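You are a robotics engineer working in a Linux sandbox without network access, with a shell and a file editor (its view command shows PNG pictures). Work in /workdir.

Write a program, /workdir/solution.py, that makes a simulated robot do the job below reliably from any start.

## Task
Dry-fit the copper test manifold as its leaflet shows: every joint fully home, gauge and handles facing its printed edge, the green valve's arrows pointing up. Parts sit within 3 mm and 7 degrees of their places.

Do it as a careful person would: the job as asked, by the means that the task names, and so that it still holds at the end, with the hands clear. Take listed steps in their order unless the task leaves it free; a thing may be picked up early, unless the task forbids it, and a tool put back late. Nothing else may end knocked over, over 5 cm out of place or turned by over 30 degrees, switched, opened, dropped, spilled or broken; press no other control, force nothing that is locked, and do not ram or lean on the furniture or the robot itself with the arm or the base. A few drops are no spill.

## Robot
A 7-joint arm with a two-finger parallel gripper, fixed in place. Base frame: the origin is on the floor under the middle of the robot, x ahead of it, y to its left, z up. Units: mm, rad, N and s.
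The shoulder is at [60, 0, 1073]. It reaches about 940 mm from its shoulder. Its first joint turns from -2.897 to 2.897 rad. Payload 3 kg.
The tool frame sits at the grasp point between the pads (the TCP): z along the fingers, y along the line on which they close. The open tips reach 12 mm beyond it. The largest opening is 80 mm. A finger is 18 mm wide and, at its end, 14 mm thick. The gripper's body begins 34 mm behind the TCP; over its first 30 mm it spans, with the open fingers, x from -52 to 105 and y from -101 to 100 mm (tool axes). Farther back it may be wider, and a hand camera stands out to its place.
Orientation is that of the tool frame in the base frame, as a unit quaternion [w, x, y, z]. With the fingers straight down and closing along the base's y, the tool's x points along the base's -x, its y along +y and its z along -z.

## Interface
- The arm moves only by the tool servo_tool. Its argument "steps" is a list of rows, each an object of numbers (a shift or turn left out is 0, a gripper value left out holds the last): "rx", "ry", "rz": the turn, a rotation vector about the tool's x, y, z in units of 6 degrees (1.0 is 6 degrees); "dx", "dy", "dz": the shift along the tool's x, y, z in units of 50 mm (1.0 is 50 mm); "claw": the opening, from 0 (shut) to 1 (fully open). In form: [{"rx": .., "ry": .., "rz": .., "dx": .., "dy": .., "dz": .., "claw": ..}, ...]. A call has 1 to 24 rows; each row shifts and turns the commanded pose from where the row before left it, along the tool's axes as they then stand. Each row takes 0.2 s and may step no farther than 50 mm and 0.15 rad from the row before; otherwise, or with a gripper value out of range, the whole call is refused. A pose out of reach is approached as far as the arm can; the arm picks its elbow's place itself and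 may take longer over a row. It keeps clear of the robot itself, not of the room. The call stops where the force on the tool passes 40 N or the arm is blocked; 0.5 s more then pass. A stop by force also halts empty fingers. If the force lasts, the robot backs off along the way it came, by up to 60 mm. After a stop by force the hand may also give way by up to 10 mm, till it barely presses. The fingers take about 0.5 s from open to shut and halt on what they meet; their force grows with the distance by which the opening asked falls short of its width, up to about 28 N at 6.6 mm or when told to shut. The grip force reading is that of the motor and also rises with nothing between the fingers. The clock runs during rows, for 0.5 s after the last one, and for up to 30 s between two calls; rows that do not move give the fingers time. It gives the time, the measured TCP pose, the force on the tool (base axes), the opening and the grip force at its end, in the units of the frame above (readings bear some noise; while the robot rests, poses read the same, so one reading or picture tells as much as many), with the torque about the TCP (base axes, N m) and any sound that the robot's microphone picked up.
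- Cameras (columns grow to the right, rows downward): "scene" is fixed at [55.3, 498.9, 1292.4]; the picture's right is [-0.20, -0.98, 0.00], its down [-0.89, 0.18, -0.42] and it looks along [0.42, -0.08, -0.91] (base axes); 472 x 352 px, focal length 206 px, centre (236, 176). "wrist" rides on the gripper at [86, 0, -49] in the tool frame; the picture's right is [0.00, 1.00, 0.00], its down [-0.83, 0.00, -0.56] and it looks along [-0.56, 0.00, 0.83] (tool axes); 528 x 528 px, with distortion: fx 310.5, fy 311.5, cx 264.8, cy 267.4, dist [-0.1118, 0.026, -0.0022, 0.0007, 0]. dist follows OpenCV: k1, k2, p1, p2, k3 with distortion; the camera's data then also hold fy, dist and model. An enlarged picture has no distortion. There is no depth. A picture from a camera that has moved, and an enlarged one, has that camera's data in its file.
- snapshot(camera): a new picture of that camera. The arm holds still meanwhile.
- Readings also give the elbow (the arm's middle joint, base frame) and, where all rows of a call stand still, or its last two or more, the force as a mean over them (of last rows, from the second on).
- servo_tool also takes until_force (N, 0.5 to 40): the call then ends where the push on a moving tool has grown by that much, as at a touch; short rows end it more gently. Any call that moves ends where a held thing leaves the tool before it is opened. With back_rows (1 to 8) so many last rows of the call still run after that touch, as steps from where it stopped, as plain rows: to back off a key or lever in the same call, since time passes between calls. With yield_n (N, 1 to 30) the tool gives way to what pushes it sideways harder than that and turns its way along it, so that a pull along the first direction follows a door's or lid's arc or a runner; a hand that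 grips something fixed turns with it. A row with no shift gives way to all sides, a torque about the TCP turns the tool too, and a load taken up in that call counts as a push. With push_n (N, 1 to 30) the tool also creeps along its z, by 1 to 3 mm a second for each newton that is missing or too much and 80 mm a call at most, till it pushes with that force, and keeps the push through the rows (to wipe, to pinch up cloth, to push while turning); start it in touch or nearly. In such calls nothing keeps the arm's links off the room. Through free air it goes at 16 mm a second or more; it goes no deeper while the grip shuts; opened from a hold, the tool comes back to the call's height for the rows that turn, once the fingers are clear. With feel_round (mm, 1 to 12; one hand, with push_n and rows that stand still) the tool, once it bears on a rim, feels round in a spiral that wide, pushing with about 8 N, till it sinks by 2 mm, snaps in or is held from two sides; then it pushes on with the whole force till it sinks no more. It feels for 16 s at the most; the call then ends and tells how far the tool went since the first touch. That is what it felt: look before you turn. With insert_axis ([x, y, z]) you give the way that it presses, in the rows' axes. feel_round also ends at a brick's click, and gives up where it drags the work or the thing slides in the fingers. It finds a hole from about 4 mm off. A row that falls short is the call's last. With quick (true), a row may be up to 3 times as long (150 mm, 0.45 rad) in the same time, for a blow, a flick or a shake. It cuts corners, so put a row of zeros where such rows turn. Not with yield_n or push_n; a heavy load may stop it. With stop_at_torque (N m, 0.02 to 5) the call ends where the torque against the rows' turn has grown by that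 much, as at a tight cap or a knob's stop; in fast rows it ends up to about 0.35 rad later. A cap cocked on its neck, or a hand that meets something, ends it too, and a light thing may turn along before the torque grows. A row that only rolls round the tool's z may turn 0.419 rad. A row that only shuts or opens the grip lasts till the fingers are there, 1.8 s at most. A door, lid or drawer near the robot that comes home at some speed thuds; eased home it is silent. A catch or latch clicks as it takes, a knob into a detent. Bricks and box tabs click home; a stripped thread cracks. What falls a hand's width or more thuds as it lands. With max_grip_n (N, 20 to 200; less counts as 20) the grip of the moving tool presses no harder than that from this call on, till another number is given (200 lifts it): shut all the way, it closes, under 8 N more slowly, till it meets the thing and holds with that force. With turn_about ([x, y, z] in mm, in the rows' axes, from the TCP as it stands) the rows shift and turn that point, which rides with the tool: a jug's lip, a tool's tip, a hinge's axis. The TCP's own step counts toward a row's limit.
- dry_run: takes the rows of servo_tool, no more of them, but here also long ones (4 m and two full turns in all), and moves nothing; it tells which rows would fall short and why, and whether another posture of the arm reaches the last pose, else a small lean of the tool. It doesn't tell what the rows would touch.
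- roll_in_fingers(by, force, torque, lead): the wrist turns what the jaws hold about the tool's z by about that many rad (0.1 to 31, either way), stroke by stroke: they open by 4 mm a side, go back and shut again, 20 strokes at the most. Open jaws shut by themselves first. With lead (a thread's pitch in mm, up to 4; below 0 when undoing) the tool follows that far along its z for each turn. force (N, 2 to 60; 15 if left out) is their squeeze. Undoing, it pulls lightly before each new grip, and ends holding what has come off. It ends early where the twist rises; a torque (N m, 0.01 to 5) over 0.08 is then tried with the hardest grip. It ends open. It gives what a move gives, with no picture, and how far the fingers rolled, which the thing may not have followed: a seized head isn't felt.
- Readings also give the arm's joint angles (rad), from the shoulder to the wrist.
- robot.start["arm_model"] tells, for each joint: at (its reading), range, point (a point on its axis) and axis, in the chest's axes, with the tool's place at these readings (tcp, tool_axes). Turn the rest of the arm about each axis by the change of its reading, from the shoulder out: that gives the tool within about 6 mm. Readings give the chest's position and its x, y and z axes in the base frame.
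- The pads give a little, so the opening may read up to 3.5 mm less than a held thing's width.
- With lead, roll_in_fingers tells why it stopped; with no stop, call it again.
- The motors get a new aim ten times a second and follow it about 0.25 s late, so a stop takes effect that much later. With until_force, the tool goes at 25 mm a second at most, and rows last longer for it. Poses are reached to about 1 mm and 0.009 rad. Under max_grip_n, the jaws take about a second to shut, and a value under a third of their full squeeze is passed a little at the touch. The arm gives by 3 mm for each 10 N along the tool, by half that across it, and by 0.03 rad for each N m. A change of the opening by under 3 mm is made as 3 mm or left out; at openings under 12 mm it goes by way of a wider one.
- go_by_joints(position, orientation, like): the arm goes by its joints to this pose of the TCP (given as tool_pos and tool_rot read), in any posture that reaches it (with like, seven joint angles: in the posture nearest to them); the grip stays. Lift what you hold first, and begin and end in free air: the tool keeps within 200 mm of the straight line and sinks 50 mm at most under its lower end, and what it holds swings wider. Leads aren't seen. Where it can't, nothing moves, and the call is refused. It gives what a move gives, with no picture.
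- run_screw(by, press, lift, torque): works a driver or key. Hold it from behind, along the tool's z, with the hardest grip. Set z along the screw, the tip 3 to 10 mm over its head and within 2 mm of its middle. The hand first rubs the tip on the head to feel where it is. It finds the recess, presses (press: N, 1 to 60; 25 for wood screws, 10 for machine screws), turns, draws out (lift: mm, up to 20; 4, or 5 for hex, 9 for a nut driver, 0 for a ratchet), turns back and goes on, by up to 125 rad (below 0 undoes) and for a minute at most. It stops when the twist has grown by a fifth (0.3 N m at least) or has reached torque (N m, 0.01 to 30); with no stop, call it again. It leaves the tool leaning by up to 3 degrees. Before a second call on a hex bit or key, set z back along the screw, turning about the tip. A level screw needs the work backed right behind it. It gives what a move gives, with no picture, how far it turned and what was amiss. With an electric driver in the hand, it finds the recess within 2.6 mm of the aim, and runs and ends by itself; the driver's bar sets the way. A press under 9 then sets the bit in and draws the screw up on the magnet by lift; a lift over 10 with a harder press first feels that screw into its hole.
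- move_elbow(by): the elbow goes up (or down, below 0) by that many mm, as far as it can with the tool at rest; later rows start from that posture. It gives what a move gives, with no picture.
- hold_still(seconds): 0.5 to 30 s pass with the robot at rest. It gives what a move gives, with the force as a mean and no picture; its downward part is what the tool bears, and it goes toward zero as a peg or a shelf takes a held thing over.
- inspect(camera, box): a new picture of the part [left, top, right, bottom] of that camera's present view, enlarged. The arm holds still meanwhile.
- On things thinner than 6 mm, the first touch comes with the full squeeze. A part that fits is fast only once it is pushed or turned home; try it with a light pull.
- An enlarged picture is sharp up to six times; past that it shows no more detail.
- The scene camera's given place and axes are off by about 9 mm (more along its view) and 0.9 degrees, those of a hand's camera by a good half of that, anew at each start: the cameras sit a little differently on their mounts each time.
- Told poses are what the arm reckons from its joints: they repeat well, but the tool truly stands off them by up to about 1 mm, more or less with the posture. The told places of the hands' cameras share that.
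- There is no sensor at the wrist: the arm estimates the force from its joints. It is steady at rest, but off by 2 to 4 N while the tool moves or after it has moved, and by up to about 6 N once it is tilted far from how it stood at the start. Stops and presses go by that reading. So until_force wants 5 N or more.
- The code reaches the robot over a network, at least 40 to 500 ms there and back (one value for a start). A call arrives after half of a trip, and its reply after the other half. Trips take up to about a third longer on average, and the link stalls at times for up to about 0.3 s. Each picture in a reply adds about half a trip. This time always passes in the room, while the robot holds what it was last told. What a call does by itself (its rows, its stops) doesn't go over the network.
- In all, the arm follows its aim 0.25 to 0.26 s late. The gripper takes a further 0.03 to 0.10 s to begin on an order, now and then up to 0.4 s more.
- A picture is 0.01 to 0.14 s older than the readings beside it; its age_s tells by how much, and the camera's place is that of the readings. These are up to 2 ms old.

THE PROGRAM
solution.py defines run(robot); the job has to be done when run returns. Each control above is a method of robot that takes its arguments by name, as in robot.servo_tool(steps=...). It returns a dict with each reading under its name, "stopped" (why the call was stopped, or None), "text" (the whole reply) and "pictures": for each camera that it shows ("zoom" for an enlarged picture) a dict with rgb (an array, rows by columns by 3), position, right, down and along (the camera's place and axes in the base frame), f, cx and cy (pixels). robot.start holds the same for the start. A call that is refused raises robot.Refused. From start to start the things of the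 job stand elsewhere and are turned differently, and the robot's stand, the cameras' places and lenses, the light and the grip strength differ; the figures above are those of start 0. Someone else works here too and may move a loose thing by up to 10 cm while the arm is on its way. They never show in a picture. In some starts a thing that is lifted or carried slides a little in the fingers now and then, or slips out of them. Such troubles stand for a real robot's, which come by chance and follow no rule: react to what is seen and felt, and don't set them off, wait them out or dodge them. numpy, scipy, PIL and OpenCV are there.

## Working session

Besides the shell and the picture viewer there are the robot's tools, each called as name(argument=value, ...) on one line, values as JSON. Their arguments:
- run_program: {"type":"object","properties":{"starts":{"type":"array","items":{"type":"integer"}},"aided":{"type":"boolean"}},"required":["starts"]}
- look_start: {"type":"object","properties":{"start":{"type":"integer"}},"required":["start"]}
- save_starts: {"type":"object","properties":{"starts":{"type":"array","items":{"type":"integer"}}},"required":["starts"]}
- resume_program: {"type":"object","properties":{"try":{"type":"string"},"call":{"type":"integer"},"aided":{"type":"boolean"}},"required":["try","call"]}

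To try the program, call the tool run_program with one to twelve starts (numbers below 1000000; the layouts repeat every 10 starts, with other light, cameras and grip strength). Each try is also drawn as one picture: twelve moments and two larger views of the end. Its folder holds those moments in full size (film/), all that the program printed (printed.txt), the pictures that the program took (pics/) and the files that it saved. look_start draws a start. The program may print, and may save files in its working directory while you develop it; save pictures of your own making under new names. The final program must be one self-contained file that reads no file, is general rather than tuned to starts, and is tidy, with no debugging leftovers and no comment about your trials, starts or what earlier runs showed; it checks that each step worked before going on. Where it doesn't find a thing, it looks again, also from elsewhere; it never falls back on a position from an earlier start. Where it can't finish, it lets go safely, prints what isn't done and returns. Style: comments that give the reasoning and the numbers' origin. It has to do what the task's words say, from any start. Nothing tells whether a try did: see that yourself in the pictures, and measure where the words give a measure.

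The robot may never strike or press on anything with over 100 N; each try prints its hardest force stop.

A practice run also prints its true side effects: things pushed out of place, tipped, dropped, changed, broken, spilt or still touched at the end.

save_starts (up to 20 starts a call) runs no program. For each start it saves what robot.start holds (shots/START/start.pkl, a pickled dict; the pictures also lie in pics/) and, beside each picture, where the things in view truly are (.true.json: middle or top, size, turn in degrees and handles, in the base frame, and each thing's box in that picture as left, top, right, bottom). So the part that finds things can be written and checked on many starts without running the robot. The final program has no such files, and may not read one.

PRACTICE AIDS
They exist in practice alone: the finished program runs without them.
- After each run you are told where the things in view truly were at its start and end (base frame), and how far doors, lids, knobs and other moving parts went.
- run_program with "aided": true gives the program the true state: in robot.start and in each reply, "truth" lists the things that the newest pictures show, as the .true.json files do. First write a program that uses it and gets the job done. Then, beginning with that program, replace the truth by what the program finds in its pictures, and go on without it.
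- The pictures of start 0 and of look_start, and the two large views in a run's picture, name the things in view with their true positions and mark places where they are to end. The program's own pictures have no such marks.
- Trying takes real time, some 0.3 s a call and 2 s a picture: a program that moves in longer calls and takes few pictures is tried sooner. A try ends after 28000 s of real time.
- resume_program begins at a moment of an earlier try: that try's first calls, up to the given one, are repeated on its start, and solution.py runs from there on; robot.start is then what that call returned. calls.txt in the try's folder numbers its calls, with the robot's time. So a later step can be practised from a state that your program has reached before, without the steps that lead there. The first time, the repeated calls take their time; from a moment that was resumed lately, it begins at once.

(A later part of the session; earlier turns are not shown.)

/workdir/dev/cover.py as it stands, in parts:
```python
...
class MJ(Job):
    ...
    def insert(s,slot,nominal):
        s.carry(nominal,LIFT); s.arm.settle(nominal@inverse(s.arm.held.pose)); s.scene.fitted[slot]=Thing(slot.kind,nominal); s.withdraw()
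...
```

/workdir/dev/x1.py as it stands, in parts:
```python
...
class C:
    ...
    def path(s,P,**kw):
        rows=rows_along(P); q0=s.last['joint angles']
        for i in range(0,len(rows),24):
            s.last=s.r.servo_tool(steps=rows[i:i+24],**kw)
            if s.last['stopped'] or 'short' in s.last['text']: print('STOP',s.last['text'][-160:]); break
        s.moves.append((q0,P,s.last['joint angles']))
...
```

run_program(starts=[60,61,62,63,68,69], aided=true)

```text
start 60: the program ran to its end; ended at 1138 s after 608 calls; force stops 0; side effects: none; picture: runs/021_start60/film.png
truly, at the start (base frame, mm): short copper riser middle [125.0, 733.0, 755.0], turned -76.0 degrees; blue ball cock middle [597.0, -49.0, 760.0], turned -141.0 degrees; short copper riser middle [140.0, 356.0, 755.0], turned 77.0 degrees; manifold gauge middle [782.0, 120.0, 770.0], turned 87.0 degrees; medium copper riser middle [293.0, 619.0, 785.0], turned -45.0 degrees; wheel valve middle [433.0, 174.0, 757.0], turned -76.0 degrees; hose tail middle [211.0, 758.0, 755.0], turned -104.0 degrees; medium copper riser middle [255.0, 658.0, 785.0], turned -45.0 degrees; check valve middle [542.0, 443.0, 759.0], turned -122.0 degrees; short copper riser middle [217.0, 445.0, 755.0], turned -137.0 degrees; return bend middle [233.0, 332.0, 763.0], turned 113.0 degrees; long copper riser middle [216.0, 697.0, 821.0], turned -45.0 degrees; short copper riser middle [136.0, 425.0, 755.0], turned -162.0 degrees; blue ball cock middle [313.0, 229.0, 760.0], turned -171.0 degrees; short copper riser middle [157.0, 601.0, 773.0], turned 0.0 degrees; air silencer middle [535.0, 234.0, 741.0], turned 6.0 degrees
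truly, at the end (base frame, mm): short copper riser middle [345.0, 516.0, 871.0], turned -74.0 degrees; blue ball cock middle [339.0, 510.0, 834.0], turned -46.0 degrees; short copper riser middle [452.0, 410.0, 894.0], turned 104.0 degrees; manifold gauge middle [344.0, 515.0, 918.0], turned -46.0 degrees; medium copper riser middle [399.0, 463.0, 810.0], turned -30.0 degrees; wheel valve middle [382.0, 445.0, 856.0], turned -44.0 degrees; hose tail middle [398.0, 461.0, 892.0], turned 30.0 degrees; medium copper riser middle [453.0, 410.0, 809.0], turned -103.0 degrees; check valve middle [452.0, 410.0, 858.0], turned -164.0 degrees; short copper riser middle [346.0, 516.0, 797.0], turned -150.0 degrees; return bend middle [479.0, 383.0, 934.0], turned 135.0 degrees; long copper riser middle [506.0, 357.0, 845.0], turned -143.0 degrees; short copper riser middle [558.0, 303.0, 871.0], turned -85.0 degrees; blue ball cock middle [552.0, 297.0, 834.0], turned -45.0 degrees; short copper riser middle [558.0, 304.0, 797.0], turned -14.0 degrees; air silencer middle [557.0, 303.0, 903.0], turned 45.0 degrees
286 MISHAP the ball cock has been moved
487 MISHAP the silencer has been moved
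The manifold is dry-fitted and checked.
fitted 16 calls 608 real 816 cpu 147

start 61: the program ran to its end; ended at 1201 s after 629 calls; force stops 0; side effects: none; picture: runs/021_start61/film.png
truly, at the start (base frame, mm): short copper riser middle [66.0, 592.0, 738.0], turned -135.0 degrees; blue ball cock middle [266.0, 544.0, 779.0], turned 162.0 degrees; short copper riser middle [225.0, 615.0, 774.0], turned -116.0 degrees; manifold gauge middle [473.0, 483.0, 770.0], turned 178.0 degrees; medium copper riser middle [152.0, 760.0, 785.0], turned -45.0 degrees; wheel valve middle [344.0, 342.0, 757.0], turned 163.0 degrees; hose tail middle [78.0, 545.0, 755.0], turned -53.0 degrees; medium copper riser middle [113.0, 799.0, 785.0], turned -45.0 degrees; check valve middle [648.0, 296.0, 777.0], turned 132.0 degrees; return bend middle [-56.0, 817.0, 763.0], turned 82.0 degrees; long copper riser middle [74.0, 838.0, 821.0], turned -45.0 degrees; blue ball cock middle [539.0, 137.0, 742.0], turned 39.0 degrees; short copper riser middle [36.0, 684.0, 773.0], turned 4.0 degrees; air silencer middle [535.0, 497.0, 755.0], turned 31.0 degrees; fittings board middle [528.0, 287.0, 747.0], turned -48.0 degrees
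truly, at the end (base frame, mm): short copper riser middle [311.0, 552.0, 894.0], turned -96.0 degrees; blue ball cock middle [198.0, 651.0, 834.0], turned -45.0 degrees; short copper riser middle [415.0, 445.0, 871.0], turned -169.0 degrees; manifold gauge middle [202.0, 657.0, 918.0], turned -45.0 degrees; medium copper riser middle [257.0, 604.0, 810.0], turned -106.0 degrees; wheel valve middle [240.0, 587.0, 856.0], turned -45.0 degrees; hose tail middle [255.0, 602.0, 892.0], turned -41.0 degrees; medium copper riser middle [311.0, 552.0, 809.0], turned -73.0 degrees; check valve middle [311.0, 552.0, 858.0], turned -177.0 degrees; short copper riser middle [417.0, 446.0, 797.0], turned -173.0 degrees; return bend middle [337.0, 525.0, 934.0], turned 135.0 degrees; long copper riser middle [364.0, 499.0, 845.0], turned 13.0 degrees; short copper riser middle [205.0, 658.0, 797.0], turned 20.0 degrees; blue ball cock middle [410.0, 439.0, 834.0], turned -44.0 degrees; short copper riser middle [203.0, 657.0, 871.0], turned -40.0 degrees; air silencer middle [415.0, 445.0, 903.0], turned 91.0 degrees
132 MISHAP the short riser slipped out of the fingers
391 MISHAP the short riser slipped out of the fingers
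The manifold is dry-fitted and checked.
fitted 16 calls 629 real 873 cpu 173

start 62: the program ran to its end; ended at 1378 s after 702 calls; force stops 0; side effects: none; picture: runs/021_start62/film.png
truly, at the start (base frame, mm): short copper riser middle [392.0, 9.0, 755.0], turned -14.0 degrees; blue ball cock middle [632.0, -172.0, 760.0], turned 94.0 degrees; short copper riser middle [686.0, 300.0, 755.0], turned -128.0 degrees; manifold gauge middle [420.0, -317.0, 788.0], turned -22.0 degrees; medium copper riser middle [606.0, 325.0, 785.0], turned -90.0 degrees; wheel valve middle [383.0, -408.0, 757.0], turned -88.0 degrees; hose tail middle [588.0, 20.0, 774.0], turned -98.0 degrees; medium copper riser middle [606.0, 380.0, 785.0], turned -90.0 degrees; check valve middle [381.0, -203.0, 759.0], turned -118.0 degrees; short copper riser middle [573.0, 473.0, 755.0], turned -72.0 degrees; return bend middle [455.0, 132.0, 763.0], turned -106.0 degrees; long copper riser middle [607.0, 435.0, 821.0], turned -90.0 degrees; short copper riser middle [640.0, 263.0, 755.0], turned -30.0 degrees; blue ball cock middle [693.0, -332.0, 760.0], turned 57.0 degrees; short copper riser middle [520.0, 404.0, 773.0], turned 77.0 degrees; air silencer middle [539.0, -257.0, 773.0], turned 93.0 degrees
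truly, at the end (base frame, mm): blue ball cock middle [551.0, 170.0, 834.0], turned -90.0 degrees; short copper riser middle [559.0, 171.0, 871.0], turned -90.0 degrees; manifold gauge middle [558.0, 172.0, 918.0], turned -90.0 degrees; medium copper riser middle [560.0, 20.0, 809.0], turned -85.0 degrees; wheel valve middle [535.0, 95.0, 856.0], turned -89.0 degrees; hose tail middle [557.0, 95.0, 892.0], turned 165.0 degrees; medium copper riser middle [560.0, 95.0, 809.0], turned -155.0 degrees; check valve middle [560.0, 20.0, 858.0], turned -42.0 degrees; short copper riser middle [560.0, 20.0, 894.0], turned -70.0 degrees; return bend middle [560.0, -17.0, 934.0], turned -90.0 degrees; long copper riser middle [560.0, -55.0, 845.0], turned -152.0 degrees; short copper riser middle [560.0, 170.0, 797.0], turned -11.0 degrees; blue ball cock middle [550.0, -129.0, 834.0], turned -89.0 degrees; short copper riser middle [558.0, -128.0, 871.0], turned 30.0 degrees; air silencer middle [558.0, -127.0, 903.0], turned 119.0 degrees; manifold leaflet middle [847.0, 51.0, 863.0], turned -91.0 degrees
73 MISHAP the hose tail slipped out of the fingers
158 MISHAP the medium riser slipped out of the fingers
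202 MISHAP no clear way was found for the hand
387 MISHAP the check valve slipped out of the fingers
552 MISHAP the silencer slipped out of the fingers
The manifold is dry-fitted and checked.
fitted 16 calls 702 real 940 cpu 184

start 63: the program ran to its end; ended at 1251 s after 615 calls; force stops 0; side effects: none; picture: runs/021_start63/film.png
truly, at the start (base frame, mm): short copper riser middle [667.0, 527.0, 755.0], turned 35.0 degrees; blue ball cock middle [464.0, 105.0, 760.0], turned 128.0 degrees; short copper riser middle [516.0, 585.0, 755.0], turned -134.0 degrees; manifold gauge middle [677.0, -32.0, 770.0], turned 105.0 degrees; medium copper riser middle [646.0, 422.0, 785.0], turned -79.0 degrees; wheel valve middle [637.0, -114.0, 765.0], turned -62.0 degrees; hose tail middle [428.0, 573.0, 740.0], turned 17.0 degrees; medium copper riser middle [636.0, 476.0, 785.0], turned -79.0 degrees; check valve middle [608.0, -256.0, 759.0], turned -3.0 degrees; short copper riser middle [381.0, 298.0, 755.0], turned 74.0 degrees; return bend middle [559.0, 139.0, 774.0], turned 70.0 degrees; long copper riser middle [626.0, 530.0, 821.0], turned -79.0 degrees; short copper riser middle [680.0, 284.0, 755.0], turned -157.0 degrees; blue ball cock middle [732.0, -247.0, 760.0], turned 17.0 degrees; short copper riser middle [680.0, 582.0, 755.0], turned -34.0 degrees; air silencer middle [650.0, 116.0, 774.0], turned 85.0 degrees
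truly, at the end (base frame, mm): short copper riser middle [609.0, 20.0, 871.0], turned 84.0 degrees; blue ball cock middle [600.0, 320.0, 834.0], turned -90.0 degrees; short copper riser middle [610.0, 20.0, 797.0], turned -86.0 degrees; manifold gauge middle [607.0, 321.0, 918.0], turned -90.0 degrees; medium copper riser middle [610.0, 245.0, 810.0], turned -52.0 degrees; wheel valve middle [585.0, 246.0, 856.0], turned -91.0 degrees; hose tail middle [607.0, 245.0, 892.0], turned -75.0 degrees; medium copper riser middle [610.0, 170.0, 809.0], turned -120.0 degrees; check valve middle [610.0, 170.0, 858.0], turned -136.0 degrees; short copper riser middle [608.0, 321.0, 871.0], turned 103.0 degrees; return bend middle [610.0, 132.0, 934.0], turned 90.0 degrees; long copper riser middle [610.0, 95.0, 845.0], turned -44.0 degrees; short copper riser middle [610.0, 320.0, 797.0], turned -50.0 degrees; blue ball cock middle [600.0, 20.0, 834.0], turned -90.0 degrees; short copper riser middle [610.0, 170.0, 894.0], turned -68.0 degrees; air silencer middle [608.0, 21.0, 903.0], turned -2.0 degrees
The manifold is dry-fitted and checked.
fitted 16 calls 615 real 855 cpu 143

start 68: the program ran to its end; ended at 1213 s after 616 calls; force stops 0; side effects: none; picture: runs/021_start68/film.png
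truly, at the start (base frame, mm): short copper riser middle [742.0, 381.0, 755.0], turned -142.0 degrees; blue ball cock middle [538.0, -258.0, 778.0], turned 99.0 degrees; short copper riser middle [704.0, 348.0, 755.0], turned -133.0 degrees; manifold gauge middle [499.0, -32.0, 770.0], turned -155.0 degrees; medium copper riser middle [645.0, 380.0, 785.0], turned -90.0 degrees; wheel valve middle [697.0, -159.0, 775.0], turned -83.0 degrees; hose tail middle [410.0, 201.0, 755.0], turned -166.0 degrees; medium copper riser middle [645.0, 435.0, 785.0], turned -90.0 degrees; check valve middle [631.0, -320.0, 743.0], turned -152.0 degrees; short copper riser middle [375.0, 286.0, 755.0], turned 49.0 degrees; return bend middle [456.0, 272.0, 763.0], turned -137.0 degrees; long copper riser middle [645.0, 490.0, 821.0], turned -90.0 degrees; short copper riser middle [485.0, 534.0, 755.0], turned -52.0 degrees; blue ball cock middle [364.0, -154.0, 760.0], turned 48.0 degrees; short copper riser middle [528.0, 549.0, 738.0], turned 0.0 degrees
truly, at the end (base frame, mm): short copper riser middle [610.0, -30.0, 797.0], turned 29.0 degrees; blue ball cock middle [600.0, 270.0, 834.0], turned -90.0 degrees; short copper riser middle [610.0, 270.0, 797.0], turned -119.0 degrees; manifold gauge middle [608.0, 271.0, 918.0], turned -91.0 degrees; medium copper riser middle [610.0, 195.0, 810.0], turned -39.0 degrees; wheel valve middle [585.0, 195.0, 856.0], turned -90.0 degrees; hose tail middle [607.0, 196.0, 892.0], turned 99.0 degrees; medium copper riser middle [610.0, 120.0, 809.0], turned -126.0 degrees; check valve middle [610.0, 120.0, 858.0], turned -138.0 degrees; short copper riser middle [608.0, -29.0, 871.0], turned -27.0 degrees; return bend middle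 [610.0, 82.0, 934.0], turned -90.0 degrees; long copper riser middle [610.0, 45.0, 845.0], turned 60.0 degrees; short copper riser middle [609.0, 271.0, 871.0], turned 160.0 degrees; blue ball cock middle [600.0, -30.0, 834.0], turned -90.0 degrees; short copper riser middle [610.0, 120.0, 894.0], turned 103.0 degrees; air silencer middle [607.0, -29.0, 903.0], turned 35.0 degrees
311 MISHAP the check valve slipped out of the fingers
461 MISHAP the short riser slipped out of the fingers
The manifold is dry-fitted and checked.
fitted 16 calls 616 real 864 cpu 158

start 69: the program ran to its end; ended at 1006 s after 349 calls; force stops 0; side effects: none; picture: runs/021_start69/film.png
truly, at the start (base frame, mm): short copper riser middle [534.0, 316.0, 774.0], turned 162.0 degrees; blue ball cock middle [390.0, 45.0, 760.0], turned -158.0 degrees; short copper riser middle [403.0, 177.0, 755.0], turned -33.0 degrees; manifold gauge middle [602.0, -24.0, 789.0], turned 124.0 degrees; medium copper riser middle [577.0, 360.0, 785.0], turned -82.0 degrees; wheel valve middle [319.0, -121.0, 757.0], turned 157.0 degrees; hose tail middle [341.0, 358.0, 755.0], turned 13.0 degrees; medium copper riser middle [569.0, 414.0, 785.0], turned -82.0 degrees; check valve middle [469.0, -26.0, 759.0], turned -2.0 degrees; short copper riser middle [313.0, 401.0, 755.0], turned -2.0 degrees; return bend middle [471.0, 587.0, 763.0], turned 149.0 degrees; long copper riser middle [561.0, 469.0, 821.0], turned -82.0 degrees; short copper riser middle [527.0, 32.0, 774.0], turned 89.0 degrees; blue ball cock middle [478.0, -330.0, 760.0], turned 95.0 degrees; short copper riser middle [591.0, 551.0, 755.0], turned -118.0 degrees; air silencer middle [685.0, 73.0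, 755.0], turned -89.0 degrees
truly, at the end (base frame, mm): short copper riser middle [534.0, 316.0, 774.0], turned 162.0 degrees; blue ball cock middle [390.0, 45.0, 760.0], turned -158.0 degrees; short copper riser middle [403.0, 177.0, 755.0], turned -33.0 degrees; manifold gauge middle [602.0, -24.0, 789.0], turned 124.0 degrees; medium copper riser middle [576.0, 360.0, 785.0], turned -58.0 degrees; wheel valve middle [319.0, -121.0, 757.0], turned 157.0 degrees; hose tail middle [341.0, 358.0, 755.0], turned 13.0 degrees; medium copper riser middle [569.0, 414.0, 785.0], turned -82.0 degrees; check valve middle [469.0, -26.0, 759.0], turned -2.0 degrees; short copper riser middle [313.0, 401.0, 755.0], turned -2.0 degrees; return bend middle [471.0, 587.0, 763.0], turned 149.0 degrees; long copper riser middle [561.0, 469.0, 821.0], turned -82.0 degrees; short copper riser middle [527.0, 32.0, 774.0], turned 89.0 degrees; blue ball cock middle [478.0, -330.0, 760.0], turned 95.0 degrees; short copper riser middle [591.0, 551.0, 755.0], turned -118.0 degrees; air silencer middle [685.0, 73.0, 755.0], turned -89.0 degrees
71 MISHAP the long riser is not where it was seen
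86 MISHAP the short riser is not where it was seen
102 MISHAP the gauge is not where it was seen
108 MISHAP the gauge has been moved
114 MISHAP the short riser has been moved
120 MISHAP the short riser has been moved
133 MISHAP the short riser is not where it was seen
146 MISHAP the short riser is not where it was seen
160 MISHAP the medium riser is not where it was seen
174 MISHAP the short riser is not where it was seen
187 MISHAP the short riser is not where it was seen
200 MISHAP the return bend is not where it was seen
208 MISHAP the short riser has been moved
222 MISHAP the short riser is not where it was seen
235 MISHAP the short riser is not where it was seen
247 MISHAP the short riser is not where it was seen
260 MISHAP the short riser is not where it was seen
266 MISHAP the short riser has been moved
279 MISHAP the short riser is not where it was seen
285 MISHAP the short riser has been moved
298 MISHAP the fingers did not close on the short riser as planned
311 MISHAP the short riser is not where it was seen
324 MISHAP the short riser is not where it was seen
338 MISHAP the short riser is not where it was seen
348 MISHAP the short riser has been moved
Stopped, since the short riser over socket 1 could not be fitted.
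Not done: the short riser over socket 1, the short riser over socket 5, the medium riser over socket 2, the medium riser over socket 3, the long riser over socket 4, the ball cock over socket 1, the ball cock over socket 5, the wheel valve over socket 2, the check valve over socket 3, the short riser over socket 1, the short riser over socket 5, the hose tail over socket 2, the short riser over socket 3, the silencer over socket 5, the gauge over socket 1, the return bend over socket 3 and 4.
fitted 0 calls 349 real 911 cpu 384
```

```bash
cd /workdir; head -32 runs/021_start69/log.txt | cut -c1-220; sed -n 1,88p src/f_scene.py
```

```text
[11 11s] manifold [549.07 116.11 735.61] -90.60 2.04 1.71
[43 47s] calibrate [-3.25 -8.66  7.58] [-22.14   7.76  -7.67] [552.57 119.03 729.45] -90.02 0.26
[43 48s] calibrate [-2.91 -7.2   8.55] [-20.85   8.57  -7.31] [552.68 120.12 730.03] -89.99 0.34
[43 48s] calibrate [-2.14 -5.65  7.25] [-19.47   7.24  -7.44] [552.94 120.62 731.84] -89.97 0.35
[43 48s] pads 0.17
[43 168s] furniture ((fittings board [-279.  -80.] 0.23) (fittings board [319. -59.] 0.26) (leaflet [ 18. 180.] 0.29)) 3853
[43 168s]    return bend [-469.  -87.   27.] 2 0.46
[43 168s]    long riser [-117.   14.   23.] 91 0.44
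[43 168s]    silencer [149. -90.  29.] 173 0.44
[43 168s] ===== the short riser over socket 1 80.00
[57 190s] gone return bend [-469.42  -87.36   27.2 ] 0.94 0.35
[57 207s] search_all -100 20 ((silencer [149. -90.  29.] 0.44) (long riser [-117.   14.   23.] 0.44) (short riser [-246.   25.   53.] 0.52))
[62 231s] examine long riser [-117.   14.   23.] ()
[71 259s] search_near ((gauge [155.  50.  43.] 0.50) (short riser [-285. -247.   22.] 0.42) (long riser [-357.    8.   89.] 0.68) (short riser [-300.   16.   49.] 0.64) (short riser [ 96. -27.  41.] 0.48))
[71 259s] MISHAP the long riser is not where it was seen
[71 259s] ===== the short riser over socket 1 189.60
[75 278s] examine short riser [ 96. -27.  41.] ()
[86 297s] gone short riser [-285.02 -247.43   21.97] 2.00 0.37
[86 308s] search_near ((wheel valve [ 243. -240.   15.] 0.43) (gauge [146.  52.  44.] 0.56) (short riser [ -62. -153.   25.] 0.43))
[86 308s] MISHAP the short riser is not where it was seen
[86 308s] ===== the short riser over socket 1 240.40
[92 324s] examine gauge [146.  52.  44.] ((short riser [ 87. -29.  27.] 0.75 (((short 171 0.75)) 1.60 0.91) T:[ 3.3 -1.2 15.6] yaw - tilt 0/179))
[102 349s] search_near ((gauge [145.  49.  45.] 0.57) (return bend [-142.   51.  120.] 0.45))
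[102 349s] MISHAP the gauge is not where it was seen
[102 349s] ===== the short riser over socket 1 283.00
[106 360s] examine gauge [145.  49.  45.] ((gauge [143.  48.  45.] 0.60 (((gauge 434 0.60) (gauge 200 0.51)) 1.30 0.85) T:[ 0.5 -2.1 12.1] yaw 0.3 tilt 0/3))
[106 362s] move False 1.66 22.00 -0.35 [ 0. -0. 58.] lean (3 0)
[108 365s] pick [ 0.05 -0.05 -0.09] 0.55 0.27 0.42 0.68 T:[ 0.4 -2.  12.1] yaw 0.4 tilt 0/3
[108 365s] MISHAP the gauge has been moved
[108 365s] ===== the short riser over socket 1 309.20
[112 378s] examine short riser [ 87. -29.  27.] ((short riser [ 92. -26.  41.] 0.42 (((short 268 0.42) (retur 26 0.27) (retur -343 0.19)) 2.00 0.88) T:[0.1 3.7 1.5] yaw - tilt 0/163))
[112 379s] move True 1.78 16.00 0 [19. -0. 45.] lean (28 23)


# ----------------------------------------------------------------------------- the scene

FREE = np.array([3, 3, 3, 0.1, 0.1, 0.1])           # how far polishing may move a part
RESTING = np.array([2, 2, 0.1, 0.02, 0.02, 0.05])   # one whose height is known
FLAT = np.array([6, 6, 1e-3, 1e-5, 1e-5, 0.03])     # and a thing that stands on the bench
# The colours to seek, the rarest first, and the parts that each may belong to.
MARKS = {BLUE: [COCK], RED: [WHEEL], GREEN: [CHECK], BLACK: [GAUGE], COPPER: [SHORT, MEDIUM, LONG, BEND],
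         BRASS: [CHECK, TAIL, SILENCER], TAN: [SILENCER]}


def find_manifold(views):
    """The manifold among the copper that the views agree on, at any usual bench height."""
    sheets = [Evidence(view.resized(0.4), []) for view in views]
    low = np.array([-700, -900, 700])
    field = volume(sheets, [COPPER], np.eye(4), low, (1000, 1000, 830), 7)[0]
    seeds = np.array([point for _, point in peaks(field, np.eye(4), low, 7, 0.15)[:60]])
    if len(seeds) == 0:
        return None
    guesses = guesses_at(MANIFOLD, COPPER, seeds, any_heading(12000))
    found, _ = search(MANIFOLD, sheets, guesses, free=[1, 1, 1, 0, 0, 1], keep=64)
    manifold = Thing(MANIFOLD, found)
    seen, right = np.sum([sheet.tally(manifold) for sheet in sheets], 0)
    log('manifold', found[:3, 3], np.degrees(heading(found[:3, 0])), seen, right)  # dev
    return manifold if seen > 1.5 and right > 0.4 * seen else None


def bench_tint(views):
    """The commonest tint of the pictures, which is that of the grey bench."""
    tints = np.vstack([view.tint()[::4, ::4].reshape(-1, 2) for view in views])
    counts, *bins = np.histogram2d(*tints.T, 60, [[-0.15, 0.15]] * 2)
    best = np.unravel_index(ndimage.gaussian_filter(counts, 1.5).argmax(), counts.shape)
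    return np.array([edges[i:i + 2].mean() for edges, i in zip(bins, best)])


def pad_edges(opening):
    """The edges of the black pads' backs in the tool's frame, measured in enlarged pictures."""
    x, near, far = 8.35, -5.62, 10.11
    lines = np.array([[(x, 3, far), (x, 8.5, far)], [(-x, 3, near), (-x, 7.1, near)],
                      [(x, 9.5, near + 1), (x, 9.5, far - 1)], [(1 - x, 8.09, near), (x - 1, 8.09, near)]])
    lines = np.vstack([(lines + Y * opening / 2) * [1, side, 1] for side in (1, -1)])
    points = [np.linspace(a, b, int(np.linalg.norm(b - a) / 0.6)) for a, b in lines]
    return np.vstack(points), np.vstack([np.tile(unit(p[-1] - p[0]), (len(p), 1)) for p in points])


def calibrate(camera, manifold, views, pad_views):
    """Finds how the camera really sits on the hand, together with the manifold's pose: seen from
    many sides the manifold must stay in one place, and the pads must be where the hand has them."""
    def place(x):
        return pose(rot(Z * x[9]) @ manifold.pose[:3, :3], manifold.pose[:3, 3] + x[6:9])

    def sight(view):
        outline = outline_in(view, MANIFOLD, [], 5)
        return Sight(view, lambda x: outline(place(x)), lambda x: inverse(view.told @ motion(x)) @ place(x))

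    # The mount is off by some 5 mm and half a degree.
    x, prior = np.zeros(10), [6, 6, 6, 0.012, 0.012, 0.012, 15, 15, 10, 0.05]
    pads = [Sight(view, lambda x, view=view: pad_edges(view.opening), lambda x: inverse(camera.in_tool @ motion(x)))
            for view in pad_views]
    for more, spreads in (([], (12, 8, 5)), ([], (3, 2, 1, 0.6)), (pads, (2, 1.2, 0.6, 0.3))):
        x, met = align([sight(v) for v in views if v.sees(manifold.skin(20)).mean() > 0.3] + more, x, prior, spreads)
        camera.error = motion(x)
        log('calibrate', x[:3], x[3:6] * 1000, place(x)[:3, 3], np.degrees(heading(place(x)[:3, 0])), met)  # dev
    log('pads', align(pads, x, np.full(10, 1e-6), (0.3,))[1])  # dev
    return Thing(MANIFOLD, place(x), met)


def arrow_vote(valve, views, known):
    """Above zero if the arrows on the check valve's green band point along its z, below zero if
    against it. Going along an arrow, its white widens all at once and then tapers to the tip."""
    height, turn = np.linspace(21, 37, 33), np.linspace(0, 2 * np.pi, 144, endpoint=False)
    out = np.column_stack([np.cos(turn), np.sin(turn), 0 * turn])
    points = apply(valve.pose, 13 * out + height[:, None, None] * Z)
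    white = weight = np.zeros(points.shape[:2])
    for view in views:
        view = view.around(valve.centre, 25, min(view.scale(valve.centre), 4.0))
        facing = np.sum(unit(view.eye - points) * (out @ valve.pose[:3, :3].T), -1)
        uv = view.project(points)
        free = (view.clear() > 0) & (view.render(known)[0] > apply(inverse(view.pose), valve.centre)[2])
        trust = np.maximum(facing - 0.3, 0) ** 2 * sample(free.astype(np.float32), uv)
        white = white + trust * ramp(sample(view.tint()[..., 0], uv), -0.6, -0.2)
        weight = weight + trust
    profile = (white.sum(1) / np.maximum(weight.sum(1), 1e-6))
    log('arrows', (profile * 100).round().astype(int), weight.sum())  # dev
    rise = np.diff(profile)
    return np.sum(rise[2:-2] ** 3) / max(np.sum(np.abs(rise[2:-2]) ** 3), 1e-9)
```

```bash
cd /workdir; grep -h -E "manifold|calibrate|pads|furniture" runs/021_start6[0-38]/log.txt runs/015_*/log.txt | cut -c1-150 | awk 'NR%6==1||NR%6==4||NR%6==5||NR%6==0' | head -48; python - <<'E'
import sys; sys.path.insert(0,'dev')
import glob,cv2,numpy as np
f=sorted(glob.glob('runs/021_start69/pics/*.png')); print(len(f),[x.split('/')[-1] for x in f[:24]])
ims=[cv2.resize(cv2.imread(x),(400,400)) for x in f[2:14]]
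cv2.imwrite('view/a.png',np.vstack([np.hstack(ims[i:i+4]) for i in (0,4,8)]))
E
```

```text
[11 10s] manifold [455.03 415.19 735.15] -44.47 1.69 1.33
[44 55s] calibrate [-3.68 -2.92  2.85] [10.17 -0.99  4.37] [451.85 409.41 730.7 ] -45.01 0.74
[44 55s] pads 0.82
[44 171s] furniture ((pipe board [-315.  -60.] 0.64) (fittings board [315. -56.] 0.61) (leaflet [-120.  175.] 0.66)) 4357
[11 11s] manifold [308.45 549.48 723.89] -45.12 1.27 1.09
[55 67s] calibrate [-0.4   3.07 -4.45] [-5.31 -0.74 -4.03] [310.35 551.21 729.6 ] -44.98 0.73
[55 69s] calibrate [-0.78  2.99 -4.82] [-5.73  0.11 -3.83] [310.33 551.3  729.76] -44.98 0.73
[55 69s] pads 0.97
[55 182s] furniture ((pipe board [-314.  -60.] 0.59) (fittings board [341. -34.] 0.66) (leaflet [-73. 159.] 0.63)) 4367
[42 47s] calibrate [1.23 2.97 0.73] [11.32  3.29 -1.33] [559.96  20.97 729.79] -90.02 0.82
[42 47s] calibrate [0.18 2.79 1.01] [11.18  5.65 -0.89] [559.94  21.04 729.57] -90.02 0.82
[42 47s] pads 0.95
[42 140s] furniture ((pipe board [-360.  -49.] 0.68) (fittings board [327. -71.] 0.66) (leaflet [-32. 189.] 0.81)) 4449
[46 57s] calibrate [-4.19 -0.97  4.5 ] [ 7.88  1.49 -1.04] [609.69 171.36 728.97] -89.92 0.77
[46 59s] calibrate [-3.96  0.17  3.78] [ 9.65  1.04 -1.43] [609.67 171.4  729.79] -89.91 0.78
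[46 59s] pads 0.81
[46 175s] furniture ((pipe board [-289.  -67.] 0.72) (fittings board [ 308. -101.] 0.62) (leaflet [  9. 114.] 0.73)) 4035
[45 53s] calibrate [-1.84 -0.69 -4.22] [14.75  1.55 -2.  ] [608.64 121.11 729.37] -89.94 0.80
[45 54s] calibrate [-2.17 -0.61 -3.87] [15.36  2.25 -1.95] [608.61 121.1  729.02] -89.94 0.81
[45 54s] pads 0.98
[45 160s] furniture ((pipe board [-315.  -60.] 0.71) (fittings board [302. -26.] 0.65) (leaflet [ -1. 169.] 0.76)) 4324
[47 62s] calibrate [ 3.29 -1.98 -2.97] [-3.43  0.49  0.44] [417.72 445.25 729.43] -45.00 0.75
[47 66s] calibrate [ 3.71 -1.37 -3.53] [-2.6  -0.46  0.16] [417.76 445.23 729.96] -45.00 0.75
[47 66s] pads 0.96
[47 840s] furniture ((pipe board [-288.  -59.] 0.65) (fittings board [331. -65.] 0.66) (leaflet [-52. 163.] 0.68)) 3166
[54 70s] calibrate [-2.15  0.5   2.1 ] [ 7.66  6.34 -7.71] [310.71 552.08 728.86] -44.96 0.73
[54 71s] calibrate [-1.75  1.07  1.69] [ 8.11  5.91 -7.93] [310.51 552.2  729.63] -44.96 0.76
[54 72s] calibrate [-2.41  0.87  1.82] [ 7.79  7.28 -7.61] [310.5  552.24 729.41] -44.96 0.76
[54 72s] pads 0.91
[42 51s] calibrate [-0.78  0.23 -3.04] [-2.96  3.38  2.23] [559.63  20.01 728.84] -89.96 0.76
[42 52s] calibrate [-0.85  0.68 -3.46] [-2.82  3.53  2.36] [559.59  20.08 729.41] -89.97 0.78
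[42 53s] calibrate [-1.33  0.62 -2.98] [-2.52  4.65  2.59] [559.59  20.13 729.  ] -89.97 0.79
[42 53s] pads 0.98
[46 58s] calibrate [-1.66  0.95 10.07] [4.26 9.47 4.84] [609.93 170.06 729.76] -90.02 0.78
[46 62s] calibrate [-1.27  0.19 10.63] [3.23 8.58 4.85] [609.94 170.04 729.13] -90.03 0.77
[46 62s] pads 0.64
[46 817s] furniture ((pipe board [-289.  -67.] 0.73) (fittings board [ 308. -108.] 0.42) (leaflet [  9. 114.] 0.74)) 3149
[46 61s] calibrate [-3.88  0.75 -8.03] [-6.37  5.38  0.86] [381.79 480.78 730.28] -44.99 0.82
[46 64s] calibrate [-3.37  0.39 -7.55] [-6.72  4.18  0.81] [381.76 480.76 729.87] -45.01 0.82
[46 64s] pads 0.98
[46 811s] furniture ((pipe board [-307.  -31.] 0.70) (fittings board [315. -51.] 0.64) (leaflet [-146.  137.] 0.71)) 3178
[54 78s] calibrate [ 0.39  3.72 -9.92] [ 8.4  -2.63 -0.99] [345.29 516.24 729.07] -44.89 0.79
[54 80s] calibrate [  0.68   4.5  -10.47] [ 8.92 -3.09 -1.  ] [345.11 516.33 730.23] -44.91 0.79
[54 82s] calibrate [  0.29   3.87 -10.6 ] [ 7.46 -2.35 -0.77] [345.15 516.39 730.15] -44.90 0.80
[54 82s] pads 0.97
[42 57s] calibrate [-4.88  1.8   5.95] [-2.26 -1.09 -2.46] [659.72 220.33 730.23] -89.90 0.68
[42 60s] calibrate [-4.75  1.49  6.33] [-2.93 -1.2  -2.13] [659.7  220.47 730.05] -89.94 0.71
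[42 64s] calibrate [-4.37  1.33  6.44] [-3.23 -2.01 -2.18] [659.69 220.46 730.  ] -89.95 0.71
152 ['000_scene.png', '000_wrist.png', '003_zoom.png', '005_zoom.png', '008_wrist.png', '010_wrist.png', '013_wrist.png', '015_wrist.png', '018_wrist.png', '022_wrist.png', '024_wrist.png', '027_wrist.png', '029_wrist.png', '032_wrist.png', '034_wrist.png', '037_wrist.png', '040_wrist.png', '043_wrist.png', '045_wrist.png', '048_wrist.png', '052_wrist.png', '055_wrist.png', '058_wrist.png', '064_wrist.png']
```

View /workdir/view/a.png

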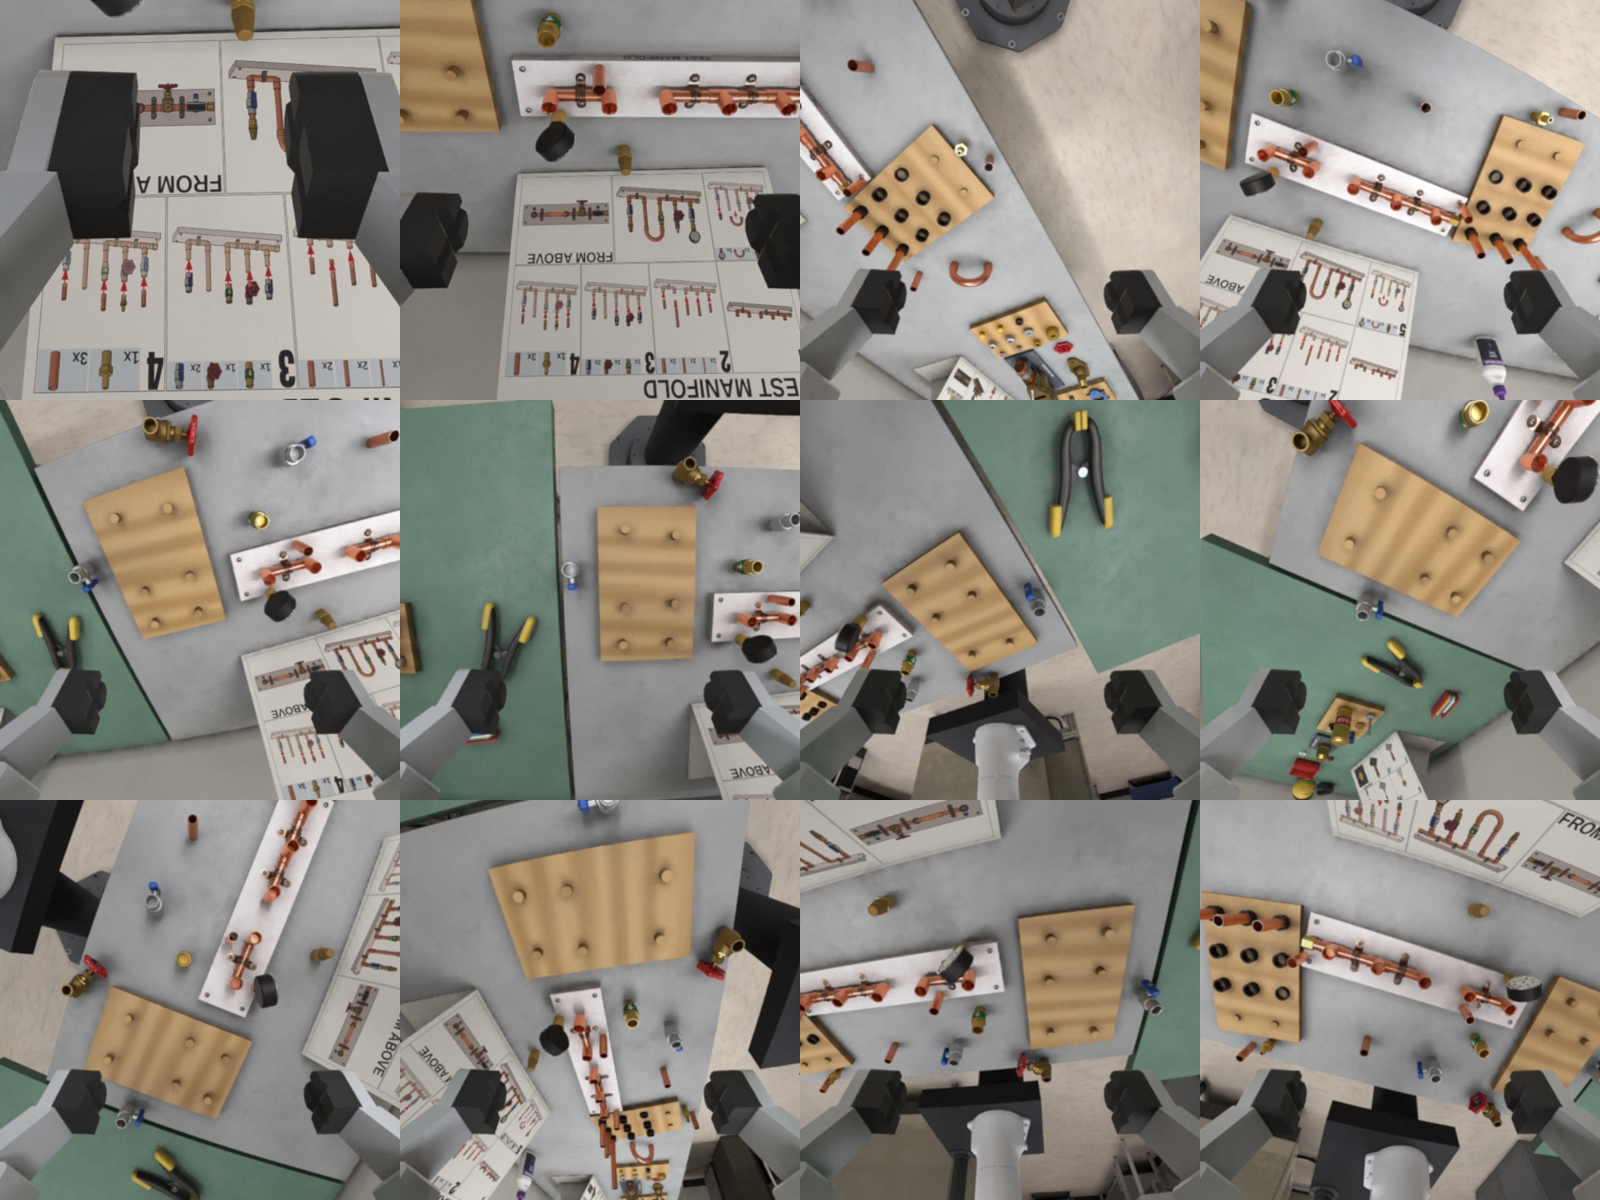

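```bash
cd /workdir; sed -n '/^class Sight/,/^def any_heading/p' src/e_search.py; grep -n "class Run" -A28 dev/dlib.py; grep -n "class Camera" -A32 src/c_view.py
```

```text
74:class Run:
75-    def __init__(s,name):
76-        s.dir=glob.glob(f'/workdir/runs/{name}*')[0]; s.states={}; s.calls={}
77-        with open(s.dir+'/states.pkl','rb') as h:
78-            while True:
79-                try: n,m,a,st=pickle.load(h)
80-                except EOFError: break
81-                s.states[n]=st; s.calls[n]=(m,a)
82-        s.start=pickle.load(open(s.dir+'/start.pkl','rb'))
83-    def camera(s,n):
84-        st=s.states[n]; c=Camera(st['in_tool']); c.error=st['error']; c.cast=st['cast']; return c
85-    def view(s,n,cal=None):
86-        files=sorted((g for g in glob.glob(f'{s.dir}/pics/*.png') if '/000_' not in g),key=lambda g:int(g.split('/')[-1].split('_')[0]))
87-        f=files[[k for k in sorted(s.calls) if s.calls[k][0] in ('inspect','snapshot')].index(n)][:-4]
88-        return s.camera(cal or n).take(loadpic(f,None),s.states[n]['opening'])
89-    def load(s,n):
90-        st=s.states[n]; return Thing(KINDS[st['held'][0]],st['tool']@st['held'][1])
91-    def scene(s,n):
92-        st=s.states[n]; sc=Scene(Thing(MANIFOLD,st['manifold']))
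93-        sc.furniture=[Thing(KINDS[k],T) for k,T in st['furniture']]; sc.loose=[Thing(KINDS[k],T,m) for k,T,m in st['loose']]
94-        sc.fitted={SLOTS[i]:Thing(SLOTS[i].kind,T) for i,T in st['fitted']}
95-        try: sc.places=np.load(s.dir+'/places.npy')
96-        except Exception: pass
97-        return sc
98-def over(view,thing,im=None,s=1,col=(0,255,0),pitch=1.0):
99-    P,_=thing.kind.shape.edges(apply(inverse(thing.pose),view.eye),pitch)
100-    return draw(view,apply(thing.pose,P),im,s,col)
101-def tr(t): return ''
14:class Camera:
15-    """What all pictures of the hand camera share."""
16-
17-    def __init__(self, in_tool):
18-        self.in_tool = in_tool      # its told pose in the tool's frame
19-        self.error = np.eye(4)      # its true pose, seen from the told one
20-        self.cast = np.zeros(2)     # the tint that it gives the grey bench
21-
22-    def take(self, picture, opening):
23-        """The picture as a View, with the lens's distortion taken out and the fingers masked."""
24-        rgb, usable = picture['rgb'], np.ones(picture['rgb'].shape[:2], np.uint8)
25-        K = np.array([[picture['f'], 0, picture['cx'] - 0.5],
26-                      [0, picture.get('fy', picture['f']), picture['cy'] - 0.5], [0, 0, 1]])
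27-        if picture.get('dist') is not None:
28-            border = len(rgb) // 20     # room for the edges, which barrel distortion drew in
29-            lens, K = K, K + [[0, 0, border], [0, 0, border], [0, 0, 0]]
30-            size = tuple(int(n) + 2 * border for n in rgb.shape[1::-1])
31-            maps = cv2.initUndistortRectifyMap(lens, np.array(picture['dist'], float), None, K, size, cv2.CV_32FC1)
32-            rgb = cv2.remap(rgb, *maps, cv2.INTER_CUBIC, borderMode=cv2.BORDER_REPLICATE)
33-            usable = cv2.remap(usable, *maps, cv2.INTER_NEAREST)
34-        return View(self, rgb, K, told_pose(picture), usable, opening)
35-
36-
37-class View:
38-    """A pinhole picture with the pose and opening of the gripper that took it."""
39-
40-    def __init__(self, camera, rgb, K, told, usable, opening):
41-        self.camera, self.rgb, self.K, self.told = camera, rgb, K, told
42-        self.usable, self.opening = usable, opening
43-        self.tool = told @ inverse(camera.in_tool)
44-        self.size = np.array(rgb.shape[1::-1])
45-
46-    @property
```

```bash
cd /workdir; sed -n '/^Sight/,/^def any_heading/p' src/e_search.py; grep -n "def motion" -A4 src/*.py
```

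```text
src/c_view.py:243:def motion(x):
src/c_view.py-244-    """Six numbers as a small motion: a shift and a turn."""
src/c_view.py-245-    return pose(rot(x[3:6]), x[:3])
```

```bash
cd /workdir; grep -n "Sight" src/*.py | head -3; sed -n '105,207p' src/e_search.py
```

```text
src/c_view.py:185:class Sight:
src/e_search.py:164:        sights.append(Sight(view, lambda x, outline=outline: outline(moved(x)),
src/f_scene.py:55:        return Sight(view, lambda x: outline(place(x)), lambda x: inverse(view.told @ motion(x)) @ place(x))


def search(kind, sheets, guesses, penalty=lambda kind, poses: 0, free=1, keep=24):
    """The best pose near any of the guesses, and its score. The best guesses breed: each is
    replaced by its best random neighbour, while the blur and the steps shrink together. Steps
    go by the pixel, so the sheets' scale sets how far the search reaches; `free` weights the
    three shifts and three turns."""
    centre = kind.shape.centre
    pixel = 1 / np.mean([sheet.view.scale(apply(guesses[0], centre)) for sheet in sheets])

    def judge(poses, blur):
        return np.mean([sheet.score(kind, poses, blur) for sheet in sheets], 0) - penalty(kind, poses)

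    scores = judge(guesses, 3.0)
    for blur in (3.0, 2.0, 1.3, 0.8):
        best = np.argsort(-scores)[:keep]
        guesses, keep = guesses[best], max(keep // 2, 3)
        for shrink in (1.0, 0.7, 0.5):
            poses = np.repeat(guesses, 14, 0)
            step = RANDOM.normal(0, blur * pixel * shrink, (len(poses), 6)) * free
            step *= RANDOM.random(step.shape) < 0.6
            step[::14] = 0
            R, middle = rot(step[:, 3:] * 2 / kind.shape.reach) @ poses[:, :3, :3], apply(poses, centre[None])[:, 0]
            poses = pose(R, middle + step[:, :3] - R @ centre)
            scores = judge(poses, blur).reshape(-1, 14)
            guesses, scores = poses[np.arange(len(scores)) * 14 + scores.argmax(1)], scores.max(1)
    return guesses[scores.argmax()], scores.max()


def outline_in(view, kind, known, pitch):
    """A function from a pose to the kind's edges that this view shows."""
    depth = np.where(view.clear() > 0, view.render(known)[0], 0)
    depth = cv2.erode(np.minimum(depth, 1e4).astype(np.float32), np.ones((3, 3), np.uint8))

    def outline(T):
        points, tangents = kind.shape.edges(apply(inverse(T), view.eye), pitch)
        local = apply(inverse(view.pose) @ T, points)
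        seen = local[:, 2] < sample(depth, view.pixels(local)) + 4
        return points[seen], tangents[seen]
    return outline


def polish(thing, views, known, prior, spreads, about=None, close_to=None, within=0.5):
    """Lays the thing's edges on those in the views. `prior` holds how far it may shift along the
    axes of the frame `about` (else the base's, at its centre) and turn about them. Gives the new
    thing; its merit is the share of its edges that were met. With `close_to`, only the edges round
    that point are used."""
    kind = thing.kind
    centre, reach = (thing.centre, kind.shape.reach) if close_to is None else (close_to, 30)
    about = pose(p=centre) if about is None else about
    inner = inverse(about) @ thing.pose

    def moved(x):
        return about @ motion(x) @ inner

    sights = []
    for view in views:
        view = view.around(centre, reach + 8, min(view.scale(centre), 4.0))
        outline = outline_in(view, kind, known, max(1.5, reach / 50))
        sights.append(Sight(view, lambda x, outline=outline: outline(moved(x)),
                            lambda x, into=inverse(view.pose): into @ moved(x)))
    x, met = align(sights, np.zeros(6), prior, spreads, within)
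    # Nothing shows how a round part is turned about its axis, so that is left as it was.
    twist = rotvec((inverse(thing.pose) @ moved(x))[:3, :3])[2] * kind.spins
    return Thing(kind, moved(x) @ pose(rot(-Z * twist)), met)


def volume(sheets, colours, frame, low, high, pitch):
    """For each colour, its mean gain over the views at the points of a box in a frame, as an
    array by z, y and x. It's high only where the views agree that something new is there."""
    size = np.maximum(((np.array(high) - low) / pitch).astype(int), 1)
    total = np.zeros((len(colours) + 1,) + tuple(size[::-1]), np.float32)
    for sheet in sheets:
        maps = [*np.maximum(sheet.gain[colours], -0.3), sheet.clear.astype(np.float32)]
        maps = [cv2.merge(maps[i:i + 4]) for i in range(0, len(maps), 4)]
        P = sheet.view.matrix @ frame @ pose(np.eye(3) * pitch, low)
        u, v = np.meshgrid(np.arange(size[0]), np.arange(size[1]))
        for k in range(size[2]):
            H = np.column_stack([P[:, 0], P[:, 1], P[:, 3] + k * P[:, 2]])
            ahead = H[2, 0] * u + H[2, 1] * v + H[2, 2] > 50
            layer = np.dstack([cv2.warpPerspective(m, H, tuple(size[:2]), flags=cv2.WARP_INVERSE_MAP) for m in maps])
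            total[:, k] += np.moveaxis(layer, 2, 0) * ahead
    return total[:-1] / np.maximum(total[-1], 2.5)


def peaks(field, frame, low, pitch, least):
    """The field's local maxima as (value, point in the base frame), the highest first."""
    field = ndimage.gaussian_filter(field, 0.8)
    where = np.argwhere((field == ndimage.maximum_filter(field, 5)) & (field > least))
    found = zip(field[tuple(where.T)], apply(frame, low + where[:, ::-1] * pitch))
    return sorted(found, key=lambda peak: -peak[0])


def guesses_at(kind, colour, seeds, turns):
    """Poses with these turns that put a point of this colour on one of the seeds."""
    marked, n = [s for s in kind.shape.solids if s.colour == colour], len(turns)
    points = np.vstack([(s.surface(max(4, kind.shape.reach / 20)) * 0.7 + 0.3 * s.corners.mean(0)) for s in marked])
    anchors = points[RANDOM.integers(len(points), size=n)]
    return pose(turns, np.array(seeds)[RANDOM.integers(len(seeds), size=n)] - (turns @ anchors[..., None])[..., 0])


def any_heading(n):
    return rot(np.outer(RANDOM.uniform(-np.pi, np.pi, n), Z))
```

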